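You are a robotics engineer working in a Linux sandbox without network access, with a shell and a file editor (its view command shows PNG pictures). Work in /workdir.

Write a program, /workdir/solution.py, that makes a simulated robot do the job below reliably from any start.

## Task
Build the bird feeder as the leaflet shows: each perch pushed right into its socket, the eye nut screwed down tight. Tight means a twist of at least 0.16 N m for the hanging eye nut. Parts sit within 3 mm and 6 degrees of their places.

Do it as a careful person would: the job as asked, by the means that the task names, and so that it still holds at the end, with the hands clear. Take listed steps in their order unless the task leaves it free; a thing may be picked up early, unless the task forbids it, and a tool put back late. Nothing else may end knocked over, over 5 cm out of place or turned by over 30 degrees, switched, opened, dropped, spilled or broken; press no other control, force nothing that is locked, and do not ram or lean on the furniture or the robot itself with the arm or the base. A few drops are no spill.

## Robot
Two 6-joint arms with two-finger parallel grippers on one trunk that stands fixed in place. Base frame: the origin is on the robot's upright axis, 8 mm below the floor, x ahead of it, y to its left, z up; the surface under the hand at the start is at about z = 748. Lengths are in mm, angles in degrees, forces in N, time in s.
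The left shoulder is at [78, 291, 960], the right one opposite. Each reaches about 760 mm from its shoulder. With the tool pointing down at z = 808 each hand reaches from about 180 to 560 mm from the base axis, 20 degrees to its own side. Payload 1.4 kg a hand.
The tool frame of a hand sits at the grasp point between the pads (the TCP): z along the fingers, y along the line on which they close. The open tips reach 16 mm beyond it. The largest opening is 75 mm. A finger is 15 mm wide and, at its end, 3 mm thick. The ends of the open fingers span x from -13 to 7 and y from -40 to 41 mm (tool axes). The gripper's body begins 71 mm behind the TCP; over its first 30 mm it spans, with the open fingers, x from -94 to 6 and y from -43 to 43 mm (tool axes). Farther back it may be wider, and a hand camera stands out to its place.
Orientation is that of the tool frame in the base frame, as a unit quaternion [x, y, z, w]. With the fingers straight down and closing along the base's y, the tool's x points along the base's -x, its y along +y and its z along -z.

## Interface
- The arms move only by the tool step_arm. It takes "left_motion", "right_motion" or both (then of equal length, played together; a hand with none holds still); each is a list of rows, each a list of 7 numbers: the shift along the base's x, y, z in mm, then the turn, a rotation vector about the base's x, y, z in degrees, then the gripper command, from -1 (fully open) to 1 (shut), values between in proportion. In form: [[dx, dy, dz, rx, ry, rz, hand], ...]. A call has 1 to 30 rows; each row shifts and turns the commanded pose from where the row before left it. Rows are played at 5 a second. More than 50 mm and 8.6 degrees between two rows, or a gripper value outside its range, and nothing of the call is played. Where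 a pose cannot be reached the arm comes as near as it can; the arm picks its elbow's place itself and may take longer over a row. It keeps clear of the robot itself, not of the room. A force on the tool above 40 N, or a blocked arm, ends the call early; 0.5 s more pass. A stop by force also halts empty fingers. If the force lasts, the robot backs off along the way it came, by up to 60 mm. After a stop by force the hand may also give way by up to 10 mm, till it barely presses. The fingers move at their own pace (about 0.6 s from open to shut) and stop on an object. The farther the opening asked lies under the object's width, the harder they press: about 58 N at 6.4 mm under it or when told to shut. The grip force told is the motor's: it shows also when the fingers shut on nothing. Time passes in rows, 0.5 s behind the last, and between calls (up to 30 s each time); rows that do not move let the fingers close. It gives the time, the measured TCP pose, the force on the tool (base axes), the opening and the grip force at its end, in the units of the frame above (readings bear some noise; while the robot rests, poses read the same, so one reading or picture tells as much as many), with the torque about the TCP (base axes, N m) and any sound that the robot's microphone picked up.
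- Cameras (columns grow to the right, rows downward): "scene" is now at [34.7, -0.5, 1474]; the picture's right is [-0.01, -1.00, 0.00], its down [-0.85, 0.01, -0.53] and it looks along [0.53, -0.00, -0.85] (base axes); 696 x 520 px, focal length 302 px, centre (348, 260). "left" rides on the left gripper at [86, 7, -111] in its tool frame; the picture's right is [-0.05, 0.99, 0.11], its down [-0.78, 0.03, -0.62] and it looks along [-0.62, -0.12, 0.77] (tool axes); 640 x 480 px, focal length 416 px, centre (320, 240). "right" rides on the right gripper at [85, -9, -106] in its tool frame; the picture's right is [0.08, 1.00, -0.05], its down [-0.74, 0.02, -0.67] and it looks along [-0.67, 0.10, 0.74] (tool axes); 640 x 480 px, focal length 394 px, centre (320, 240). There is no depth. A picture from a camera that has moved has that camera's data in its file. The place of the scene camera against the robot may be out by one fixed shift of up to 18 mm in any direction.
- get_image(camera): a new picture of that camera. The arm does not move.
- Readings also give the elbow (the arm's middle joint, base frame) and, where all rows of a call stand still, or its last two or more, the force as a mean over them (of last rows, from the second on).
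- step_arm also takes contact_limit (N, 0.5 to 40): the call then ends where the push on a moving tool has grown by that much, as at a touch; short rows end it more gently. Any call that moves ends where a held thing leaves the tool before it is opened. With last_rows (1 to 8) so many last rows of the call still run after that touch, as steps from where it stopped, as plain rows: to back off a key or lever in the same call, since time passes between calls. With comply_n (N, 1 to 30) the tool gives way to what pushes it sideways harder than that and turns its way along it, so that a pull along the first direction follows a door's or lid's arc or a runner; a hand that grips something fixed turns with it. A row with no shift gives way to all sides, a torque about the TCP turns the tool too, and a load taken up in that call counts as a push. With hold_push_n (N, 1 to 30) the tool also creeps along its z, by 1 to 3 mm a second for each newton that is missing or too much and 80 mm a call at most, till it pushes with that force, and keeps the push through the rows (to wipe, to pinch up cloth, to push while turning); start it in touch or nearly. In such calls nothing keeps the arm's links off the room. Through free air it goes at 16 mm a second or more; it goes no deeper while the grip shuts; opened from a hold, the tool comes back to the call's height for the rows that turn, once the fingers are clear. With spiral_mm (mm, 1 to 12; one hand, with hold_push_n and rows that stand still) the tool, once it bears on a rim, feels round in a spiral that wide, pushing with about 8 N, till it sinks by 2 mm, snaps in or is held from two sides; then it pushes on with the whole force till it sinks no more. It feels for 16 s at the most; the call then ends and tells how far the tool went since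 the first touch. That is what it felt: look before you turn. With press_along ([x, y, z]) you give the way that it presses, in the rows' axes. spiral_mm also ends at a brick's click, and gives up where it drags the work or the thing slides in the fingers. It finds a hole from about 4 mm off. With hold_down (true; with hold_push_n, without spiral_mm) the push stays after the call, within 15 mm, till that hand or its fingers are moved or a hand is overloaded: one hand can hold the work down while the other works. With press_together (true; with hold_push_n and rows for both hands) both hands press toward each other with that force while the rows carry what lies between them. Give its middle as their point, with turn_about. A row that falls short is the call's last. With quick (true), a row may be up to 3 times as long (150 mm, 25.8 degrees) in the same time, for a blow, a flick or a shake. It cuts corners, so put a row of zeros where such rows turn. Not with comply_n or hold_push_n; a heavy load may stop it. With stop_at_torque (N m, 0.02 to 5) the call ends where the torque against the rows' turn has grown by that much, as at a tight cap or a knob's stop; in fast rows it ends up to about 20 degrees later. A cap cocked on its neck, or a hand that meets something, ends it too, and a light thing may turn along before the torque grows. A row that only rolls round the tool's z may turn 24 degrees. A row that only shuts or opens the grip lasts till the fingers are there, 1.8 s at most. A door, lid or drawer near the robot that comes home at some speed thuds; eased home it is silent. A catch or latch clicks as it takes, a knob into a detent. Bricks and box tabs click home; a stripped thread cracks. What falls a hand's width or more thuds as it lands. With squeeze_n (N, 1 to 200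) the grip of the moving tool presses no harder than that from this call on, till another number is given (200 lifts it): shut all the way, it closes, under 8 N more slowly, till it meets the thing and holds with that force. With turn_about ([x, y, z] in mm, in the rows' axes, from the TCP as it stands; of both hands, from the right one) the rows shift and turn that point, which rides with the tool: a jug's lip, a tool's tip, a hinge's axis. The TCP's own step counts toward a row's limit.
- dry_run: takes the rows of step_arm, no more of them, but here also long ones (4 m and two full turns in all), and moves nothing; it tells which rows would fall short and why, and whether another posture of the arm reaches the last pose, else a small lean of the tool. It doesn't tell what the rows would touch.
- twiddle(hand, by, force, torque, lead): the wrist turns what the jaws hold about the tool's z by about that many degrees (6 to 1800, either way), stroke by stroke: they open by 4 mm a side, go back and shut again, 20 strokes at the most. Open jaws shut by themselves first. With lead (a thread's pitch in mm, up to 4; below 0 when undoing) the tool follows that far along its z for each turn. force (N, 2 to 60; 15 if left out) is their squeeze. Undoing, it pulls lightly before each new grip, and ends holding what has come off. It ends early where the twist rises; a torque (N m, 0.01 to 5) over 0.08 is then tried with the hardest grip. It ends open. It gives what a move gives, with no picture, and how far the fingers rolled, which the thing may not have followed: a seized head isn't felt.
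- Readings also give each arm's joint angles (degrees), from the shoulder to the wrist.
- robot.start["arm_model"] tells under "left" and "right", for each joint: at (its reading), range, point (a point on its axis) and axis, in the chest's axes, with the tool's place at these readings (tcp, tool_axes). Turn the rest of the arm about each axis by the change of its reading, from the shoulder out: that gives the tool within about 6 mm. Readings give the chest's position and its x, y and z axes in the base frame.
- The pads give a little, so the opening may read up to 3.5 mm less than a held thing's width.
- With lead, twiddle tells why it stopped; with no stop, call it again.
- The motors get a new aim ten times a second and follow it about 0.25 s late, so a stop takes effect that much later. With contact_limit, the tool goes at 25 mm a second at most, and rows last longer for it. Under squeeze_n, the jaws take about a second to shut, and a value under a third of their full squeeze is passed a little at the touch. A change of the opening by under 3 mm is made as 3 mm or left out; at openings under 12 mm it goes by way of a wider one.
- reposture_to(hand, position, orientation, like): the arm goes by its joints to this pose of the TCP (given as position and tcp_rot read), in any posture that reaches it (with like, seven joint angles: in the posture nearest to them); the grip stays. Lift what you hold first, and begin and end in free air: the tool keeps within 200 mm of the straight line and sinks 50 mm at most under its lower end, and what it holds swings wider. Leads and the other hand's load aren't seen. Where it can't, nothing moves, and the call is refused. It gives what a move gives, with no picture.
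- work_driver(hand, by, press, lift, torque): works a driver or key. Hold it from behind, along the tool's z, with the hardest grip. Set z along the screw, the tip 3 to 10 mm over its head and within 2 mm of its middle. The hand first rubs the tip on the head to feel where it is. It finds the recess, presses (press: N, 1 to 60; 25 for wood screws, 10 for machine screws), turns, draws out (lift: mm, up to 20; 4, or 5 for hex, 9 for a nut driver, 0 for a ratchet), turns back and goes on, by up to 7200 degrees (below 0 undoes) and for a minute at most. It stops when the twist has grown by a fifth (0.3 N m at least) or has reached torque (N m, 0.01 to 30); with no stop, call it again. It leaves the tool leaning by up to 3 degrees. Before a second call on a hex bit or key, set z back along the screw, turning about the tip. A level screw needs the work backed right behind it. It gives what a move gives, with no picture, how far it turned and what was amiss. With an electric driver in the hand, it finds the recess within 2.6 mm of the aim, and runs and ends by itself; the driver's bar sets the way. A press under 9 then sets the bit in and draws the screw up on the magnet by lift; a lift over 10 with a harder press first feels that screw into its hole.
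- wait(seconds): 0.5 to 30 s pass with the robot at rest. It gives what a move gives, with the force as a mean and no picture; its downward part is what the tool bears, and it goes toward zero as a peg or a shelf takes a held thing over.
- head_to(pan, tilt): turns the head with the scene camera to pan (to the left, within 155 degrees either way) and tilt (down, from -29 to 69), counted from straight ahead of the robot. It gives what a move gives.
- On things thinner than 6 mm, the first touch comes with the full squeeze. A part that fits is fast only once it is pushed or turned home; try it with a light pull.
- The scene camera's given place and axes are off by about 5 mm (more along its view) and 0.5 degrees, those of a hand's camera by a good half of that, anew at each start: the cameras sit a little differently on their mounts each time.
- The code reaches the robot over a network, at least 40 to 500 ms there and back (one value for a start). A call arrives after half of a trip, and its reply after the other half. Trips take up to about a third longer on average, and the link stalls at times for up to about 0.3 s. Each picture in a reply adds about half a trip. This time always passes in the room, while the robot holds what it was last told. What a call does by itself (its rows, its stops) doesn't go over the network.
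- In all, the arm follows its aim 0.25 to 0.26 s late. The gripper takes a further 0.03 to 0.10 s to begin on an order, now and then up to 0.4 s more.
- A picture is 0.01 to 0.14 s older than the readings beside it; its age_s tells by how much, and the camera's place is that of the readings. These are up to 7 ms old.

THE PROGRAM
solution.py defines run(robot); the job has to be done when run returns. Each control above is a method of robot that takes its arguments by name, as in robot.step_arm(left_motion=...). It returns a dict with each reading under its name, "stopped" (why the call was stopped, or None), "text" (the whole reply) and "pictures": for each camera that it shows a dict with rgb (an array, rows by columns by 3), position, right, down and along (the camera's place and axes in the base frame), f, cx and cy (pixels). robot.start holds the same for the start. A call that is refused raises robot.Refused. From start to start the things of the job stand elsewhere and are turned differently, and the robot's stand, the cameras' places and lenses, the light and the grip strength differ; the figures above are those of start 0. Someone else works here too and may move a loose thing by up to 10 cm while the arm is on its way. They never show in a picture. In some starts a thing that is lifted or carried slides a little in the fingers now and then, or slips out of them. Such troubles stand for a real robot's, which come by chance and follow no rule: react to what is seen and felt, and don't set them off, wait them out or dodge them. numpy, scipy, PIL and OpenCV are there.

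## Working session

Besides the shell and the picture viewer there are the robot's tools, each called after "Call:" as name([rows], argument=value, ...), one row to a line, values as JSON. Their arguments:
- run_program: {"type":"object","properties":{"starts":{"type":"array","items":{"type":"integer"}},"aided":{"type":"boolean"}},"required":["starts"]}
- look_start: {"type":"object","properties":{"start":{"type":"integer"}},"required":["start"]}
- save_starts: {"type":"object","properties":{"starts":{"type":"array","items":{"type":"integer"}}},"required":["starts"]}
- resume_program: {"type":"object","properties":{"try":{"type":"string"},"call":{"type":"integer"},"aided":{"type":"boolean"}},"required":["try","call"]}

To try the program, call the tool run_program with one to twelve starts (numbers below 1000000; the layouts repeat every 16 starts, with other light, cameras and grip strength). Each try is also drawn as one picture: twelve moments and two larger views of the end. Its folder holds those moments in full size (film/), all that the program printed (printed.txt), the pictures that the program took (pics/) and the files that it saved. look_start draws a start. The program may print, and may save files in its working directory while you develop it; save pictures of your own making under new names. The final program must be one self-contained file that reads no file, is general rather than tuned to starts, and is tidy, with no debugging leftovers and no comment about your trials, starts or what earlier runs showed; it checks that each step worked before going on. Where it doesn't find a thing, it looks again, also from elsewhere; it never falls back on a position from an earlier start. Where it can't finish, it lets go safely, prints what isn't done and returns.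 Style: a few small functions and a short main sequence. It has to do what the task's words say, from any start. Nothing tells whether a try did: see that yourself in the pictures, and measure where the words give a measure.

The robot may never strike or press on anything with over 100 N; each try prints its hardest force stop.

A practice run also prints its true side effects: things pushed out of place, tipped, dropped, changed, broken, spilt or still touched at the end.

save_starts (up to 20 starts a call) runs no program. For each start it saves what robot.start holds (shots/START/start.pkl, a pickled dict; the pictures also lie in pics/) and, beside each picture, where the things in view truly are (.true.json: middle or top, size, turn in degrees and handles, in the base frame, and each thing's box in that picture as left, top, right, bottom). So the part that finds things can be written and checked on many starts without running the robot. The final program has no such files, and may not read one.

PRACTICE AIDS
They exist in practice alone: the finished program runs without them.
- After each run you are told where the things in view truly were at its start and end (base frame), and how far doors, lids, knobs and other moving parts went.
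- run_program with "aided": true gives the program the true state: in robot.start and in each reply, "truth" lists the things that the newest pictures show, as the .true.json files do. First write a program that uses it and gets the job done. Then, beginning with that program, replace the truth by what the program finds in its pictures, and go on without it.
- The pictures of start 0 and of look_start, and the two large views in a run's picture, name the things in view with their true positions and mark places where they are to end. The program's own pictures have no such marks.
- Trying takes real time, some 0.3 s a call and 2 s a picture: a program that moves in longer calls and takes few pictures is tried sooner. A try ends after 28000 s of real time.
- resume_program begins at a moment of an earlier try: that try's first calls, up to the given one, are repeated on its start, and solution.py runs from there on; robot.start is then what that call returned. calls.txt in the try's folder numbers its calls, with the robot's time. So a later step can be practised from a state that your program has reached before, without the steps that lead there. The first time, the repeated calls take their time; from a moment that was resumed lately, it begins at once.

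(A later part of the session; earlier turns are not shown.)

View /workdir/start0/pics/000_scene.png

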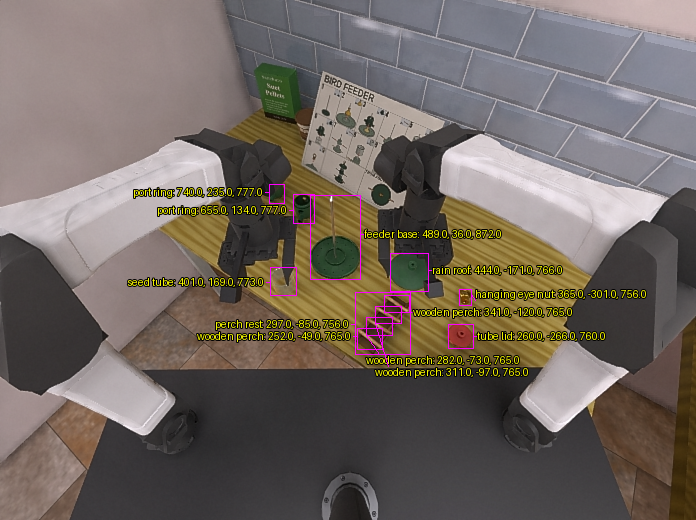

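```bash
cd /workdir; grep -v look runs/021_start3/notes.txt | cut -c1-210 | head -30; echo; grep -v look runs/026_start3/notes.txt | cut -c1-170 | head -60
```

```text
[155 t174 w3] [ 1.05  0.89 -0.09  0.01 -0.21  0.01]
[158 t182 w9] [-0.77  0.3   0.18  0.45  0.1  -0.3 ]
[159 t183 w11] 7.0
[160 t184 w14] 14.5
[161 t186 w17] 4 True closer 2.84 L [-0.6  -1.61  0.77 -0.18  0.05 -0.29] R [-0.88  1.76  1.47 -0.    0.24  0.27] [1.2, 4.3, -0.7] [0.4, -3.6, -0.4] 14.5 7.0 []
[162 t187 w20] 8 True closer 4.69 L [-1.19 -3.03  1.14 -0.46  0.05 -0.47] R [-1.72  2.05  0.96  0.25  0.29  0.38] [-3.3, 8.2, 1.5] [8.0, -4.7, -0.5] 14.5 7.0 []
[163 t189 w23] 12 True closer 7.43 L [-1.48 -4.23  1.12 -0.54  0.06 -0.65] R [-2.63  3.69  1.5   0.42  0.3   0.83] [2.9, 11.5, 0.2] [1.3, -11.0, -1.9] 14.5 7.0 []
[164 t190 w27] 16 True closer 10.38 L [-2.06 -5.95  1.62 -0.79 -0.06 -0.69] R [-3.55  4.9   1.68  0.58  0.5   0.74] [0.3, 14.6, 0.2] [-2.1, -15.2, -0.6] 14.5 7.0 []
[165 t191 w30] 20 True closer 12.31 L [-2.56 -7.16  1.89 -0.97  0.05 -0.83] R [-4.37  5.61  2.03  0.76  0.62  0.88] [-2.9, 18.7, 1.5] [3.8, -17.5, 0.1] 14.5 7.0 []
[166 t193 w33] 25 True closer 15.27 L [-3.36 -8.56  2.67 -1.08  0.03 -1.08] R [-5.7   7.14  2.19  0.94  0.69  1.17] [-9.4, 21.6, 0.9] [-0.6, -23.4, -0.3] 14.5 7.0 []
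[167 t194 w36] 12 True closer 11.89 L [-1.4  -4.02  1.43 -0.54  0.12 -0.5 ] R [-2.57  3.76  1.1   0.41  0.29  0.38] [1.7, 11.6, 1.6] [-8.6, -13.5, -1.1] 14.5 7.0 []
[168 t196 w40] 0 True closer 2.89 L [ 0.5   1.09  0.3  -0.11  0.02  0.26] R [ 0.73 -0.08  0.38 -0.18  0.03 -0.08] [3.8, 0.1, 0.7] [6.4, 1.2, 0.4] 14.5 7.0 []
[170 t196 w42] perch in ring [62.91  0.57 13.81]
[171 t198 w45] -2 True closer -3.94 L [0.62 2.11 0.18 0.02 0.03 0.34] R [ 1.63 -2.99 -0.5  -0.09 -0.07 -0.27] [-3.6, -0.9, 1.9] [5.5, 2.9, 0.9] 14.5 7.0 []
[172 t199 w48] -4 True closer -13.93 L [ 0.73  3.32 -0.39  0.28 -0.    0.45] R [  1.15 -11.9    0.31  -1.5    0.87  -0.94] [1.3, -2.6, 1.2] [-4.1, -1.5, 1.1] 14.5 7.0 []
[173 t200 w52] -6 True closer -19.69 L [ 1.03  4.23 -0.66  0.53 -0.04  0.55] R [  1.53 -16.78   0.42  -2.12   0.93  -1.36] [-2.1, -3.6, 1.2] [0.2, 2.7, 1.2] 14.5 7.0 []
[174 t202 w55] 0 True closer -8.48 L [-0.38  0.2   0.35 -0.05  0.19  0.09] R [-0.1  -5.09  1.29 -0.78  0.32 -0.38] [1.9, 0.1, 0.1] [2.6, 0.0, -0.9] 14.5 7.0 []
[176 t202 w57] perch in ring [62.9   0.58 13.81]
[182 t209 w66] perch in ring [62.53 -0.12 13.92]
[184 t212 w70] Traceback (most recent call last):
  File "solution.py", line 5, in run
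    try: ns['experiment'](dev.rig(S,robot))
         ~~~~~~~~~~~~~~~~^^^^^^^^^^^^^^^^^^
  File "/workdir/exp.py", line 25, in experiment
    j,h,_,e=viewpoints(w,R,np.array([790,-75,795]),(d,),(15,),obstacles(w,R)); travel(w,R,j[abs(h-10).argmin()]); w.view(R)
                                                                                            ~~~~~~~~~~~~~~~~^^
ValueError: attempt to get argmin of an empty sequence


[467 t622 w6] gripped 1 hand 19.92 F [-0.5, 1.6, -0.1] T [0.08, -0.12, 0.03] w 5.8 [] [([529.0, 53.0, 877.0], 100.0), ([529.0, 53.0, 1017.0], 21.0)] None
[469 t623 w12] pressed 1 hand 19.91 F [2.1, -0.9, 14.1] T [0.12, -0.16, -0.09] w 5.8 [] [([529.0, 53.0, 877.0], 100.0), ([529.0, 53.0, 1017.0], 21.0)] None
[470 t624 w16] 14 0 hand 13.61 F [3.7, -2.7, 13.0] T [0.1, 0.19, 0.08] w 5.8 [] [([529.0, 53.0, 877.0], 100.0), ([529.0, 53.0, 1016.0], 14.0)] None
[472 t625 w20] 8 1 hand 7.8 F [3.5, -3.6, 13.1] T [0.23, 0.0, 0.12] w 5.8 [] [([529.0, 53.0, 877.0], 100.0), ([529.0, 53.0, 1016.0], 8.0)] None
[473 t626 w23] 2 0 hand 1.84 F [2.9, -3.1, 13.7] T [0.18, 0.06, 0.09] w 5.8 [] [([529.0, 53.0, 877.0], 100.0), ([529.0, 53.0, 1016.0], 2.0)] None
[475 t627 w27] -4 1 hand -4.42 F [4.2, -3.3, 12.1] T [0.12, -0.04, 0.1] w 5.8 [] [([529.0, 53.0, 877.0], 100.0), ([529.0, 53.0, 1016.0], -4.0)] None
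[476 t628 w31] -10 0 hand -10.39 F [5.1, -4.8, 13.5] T [0.29, 0.1, 0.15] w 5.8 [] [([529.0, 53.0, 877.0], 100.0), ([529.0, 53.0, 1016.0], -10.0)] None
[478 t629 w35] -16 1 hand -16.16 F [4.1, -4.1, 13.2] T [0.23, 0.03, 0.08] w 5.8 [] [([529.0, 53.0, 877.0], 100.0), ([529.0, 53.0, 1016.0], -16.0)] None
[479 t631 w39] -22 0 hand -22.01 F [3.3, -3.3, 12.4] T [0.06, -0.08, 0.15] w 5.8 [] [([529.0, 53.0, 877.0], 100.0), ([529.0, 53.0, 1016.0], -22.0)] None
[481 t632 w43] -28 1 hand -27.96 F [3.5, -3.3, 12.0] T [-0.02, -0.21, 0.13] w 5.8 [] [([529.0, 53.0, 877.0], 100.0), ([529.0, 53.0, 1016.0], -28.0)] None
[482 t633 w47] -34 0 hand -33.92 F [-3.2, 0.1, 13.0] T [-0.07, -0.34, 0.16] w 5.8 [] [([529.0, 53.0, 877.0], 100.0), ([529.0, 53.0, 1016.0], -33.0)] None
[484 t634 w52] -40 1 hand -40.3 F [-0.6, -2.6, 13.0] T [0.05, -0.22, 0.25] w 5.8 [] [([529.0, 53.0, 877.0], 100.0), ([529.0, 53.0, 1016.0], -40.0)] None
[485 t635 w55] -46 0 hand -45.99 F [-4.2, -0.4, 13.8] T [-0.01, -0.38, 0.18] w 5.8 [] [([529.0, 53.0, 877.0], 100.0), ([529.0, 53.0, 1016.0], -45.0)] None
[487 t636 w60] -52 1 hand -52.17 F [-3.1, -1.4, 12.1] T [-0.04, -0.3, 0.16] w 5.8 [] [([529.0, 53.0, 877.0], 100.0), ([529.0, 53.0, 1016.0], -51.0)] None
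[488 t637 w63] -58 0 hand -57.81 F [-5.0, 0.9, 11.7] T [-0.25, -0.5, 0.29] w 5.8 [] [([529.0, 53.0, 877.0], 100.0), ([529.0, 53.0, 1016.0], -57.0)] None
[490 t638 w67] -64 1 hand -63.94 F [-5.6, 0.6, 11.7] T [-0.25, -0.47, 0.34] w 6.0 [] [([529.0, 53.0, 877.0], 100.0), ([529.0, 53.0, 1016.0], -63.0)] None
[491 t639 w71] -70 0 hand -69.45 F [-3.7, -2.6, 12.8] T [0.2, -0.14, 0.34] w 6.0 [] [([529.0, 53.0, 877.0], 100.0), ([529.0, 53.0, 1016.0], -68.0)] None
[492 t640 w75] eased 0 hand -69.89 F [-0.1, -0.7, 0.2] T [0.06, -0.19, 0.18] w 6.0 [] [([529.0, 53.0, 877.0], 100.0), ([529.0, 53.0, 1016.0], -69.0)] None
[495 t642 w79] open 1 hand -69.98 F [1.4, -0.8, 0.0] T [-0.04, -0.05, -0.01] w 50.2 [] [([529.0, 53.0, 877.0], 100.0), ([529.0, 53.0, 1016.0], -69.0)] None
[495 t642 w79] CHECKPOINT t0 call 495
[498 t646 w84] gripped 1 hand 20.78 F [-0.6, 2.6, -0.7] T [0.16, 0.11, -0.05] w 31.2 [] [([529.0, 53.0, 877.0], 100.0), ([529.0, 53.0, 1016.0], -69.0)] None
[500 t648 w89] pressed 1 hand 20.42 F [4.4, -2.5, 14.0] T [0.14, 0.11, -0.02] w 31.2 [] [([529.0, 53.0, 877.0], 100.0), ([529.0, 53.0, 1016.0], -69.0)] None
[501 t649 w92] 15.0 0 hand 15.16 F [6.7, -5.0, 12.6] T [0.06, 0.04, 0.42] w 31.0 [] [([529.0, 53.0, 877.0], 100.0), ([529.0, 53.0, 1016.0], -71.0)] None
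[503 t650 w96] 9.0 1 hand 9.02 F [2.5, -3.4, 11.7] T [-0.22, -0.06, 0.24] w 30.5 [] [([529.0, 53.0, 877.0], 100.0), ([529.0, 53.0, 1016.0], -71.0)] None
[504 t651 w98] 3.0 0 hand 2.59 F [3.0, -2.1, 11.7] T [-0.33, -0.04, 0.11] w 30.0 [] [([529.0, 53.0, 877.0], 100.0), ([529.0, 53.0, 1016.0], -71.0)] None
[506 t652 w102] -3.0 1 hand -3.94 F [5.6, -4.6, 12.2] T [-0.14, 0.07, 0.14] w 29.2 [] [([527.0, 51.0, 877.0], 98.0), ([527.0, 51.0, 1016.0], -73.0)] None
[507 t654 w106] eased 0 hand -4.14 F [-3.5, 0.6, 0.3] T [0.03, -0.01, 0.14] w 29.2 [] [([527.0, 51.0, 877.0], 97.0), ([527.0, 51.0, 1016.0], -73.0)] None
[510 t655 w110] open 1 hand -4.18 F [1.3, -0.6, 0.4] T [0.02, -0.01, 0.0] w 50.2 [] [([527.0, 51.0, 877.0], 97.0), ([527.0, 51.0, 1016.0], -73.0)] None
[510 t655 w110] CHECKPOINT t1 call 510
[513 t660 w115] gripped 1 hand 16.72 F [-0.4, 1.5, 0.3] T [0.15, 0.12, 0.02] w 31.8 [] [([526.0, 51.0, 877.0], 97.0), ([526.0, 51.0, 1016.0], -74.0)] None
[515 t662 w122] pressed 1 hand 16.75 F [3.3, -2.3, 23.6] T [0.07, 0.11, -0.06] w 31.8 [] [([526.0, 51.0, 877.0], 97.0), ([526.0, 51.0, 1016.0], -74.0)] None
[516 t663 w125] 11.0 0 hand 11.22 F [4.4, -4.2, 21.4] T [-0.07, 0.03, 0.38] w 31.2 [] [([526.0, 51.0, 877.0], 97.0), ([526.0, 51.0, 1016.0], -74.0)] None
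[518 t664 w128] 5.0 1 hand 4.98 F [6.0, -3.5, 22.5] T [-0.07, 0.1, 0.23] w 30.5 [] [([526.0, 51.0, 877.0], 97.0), ([526.0, 51.0, 1016.0], -74.0)] None
[519 t665 w131] -1.0 0 hand -1.46 F [6.8, -4.3, 20.0] T [-0.16, 0.06, 0.11] w 29.8 [] [([526.0, 51.0, 877.0], 97.0), ([526.0, 51.0, 1016.0], -74.0)] None
[520 t668 w138] eased 0 hand -1.83 F [-3.9, 3.0, -0.4] T [-0.09, -0.02, -0.12] w 29.5 [] [([526.0, 51.0, 877.0], 97.0), ([526.0, 51.0, 1016.0], -74.0)] None
[523 t669 w141] open 1 hand -1.91 F [-1.2, 0.5, 0.7] T [-0.11, -0.08, -0.02] w 49.5 [] [([526.0, 51.0, 877.0], 97.0), ([526.0, 51.0, 1016.0], -74.0)] None
[523 t669 w141] CHECKPOINT t2 call 523
```

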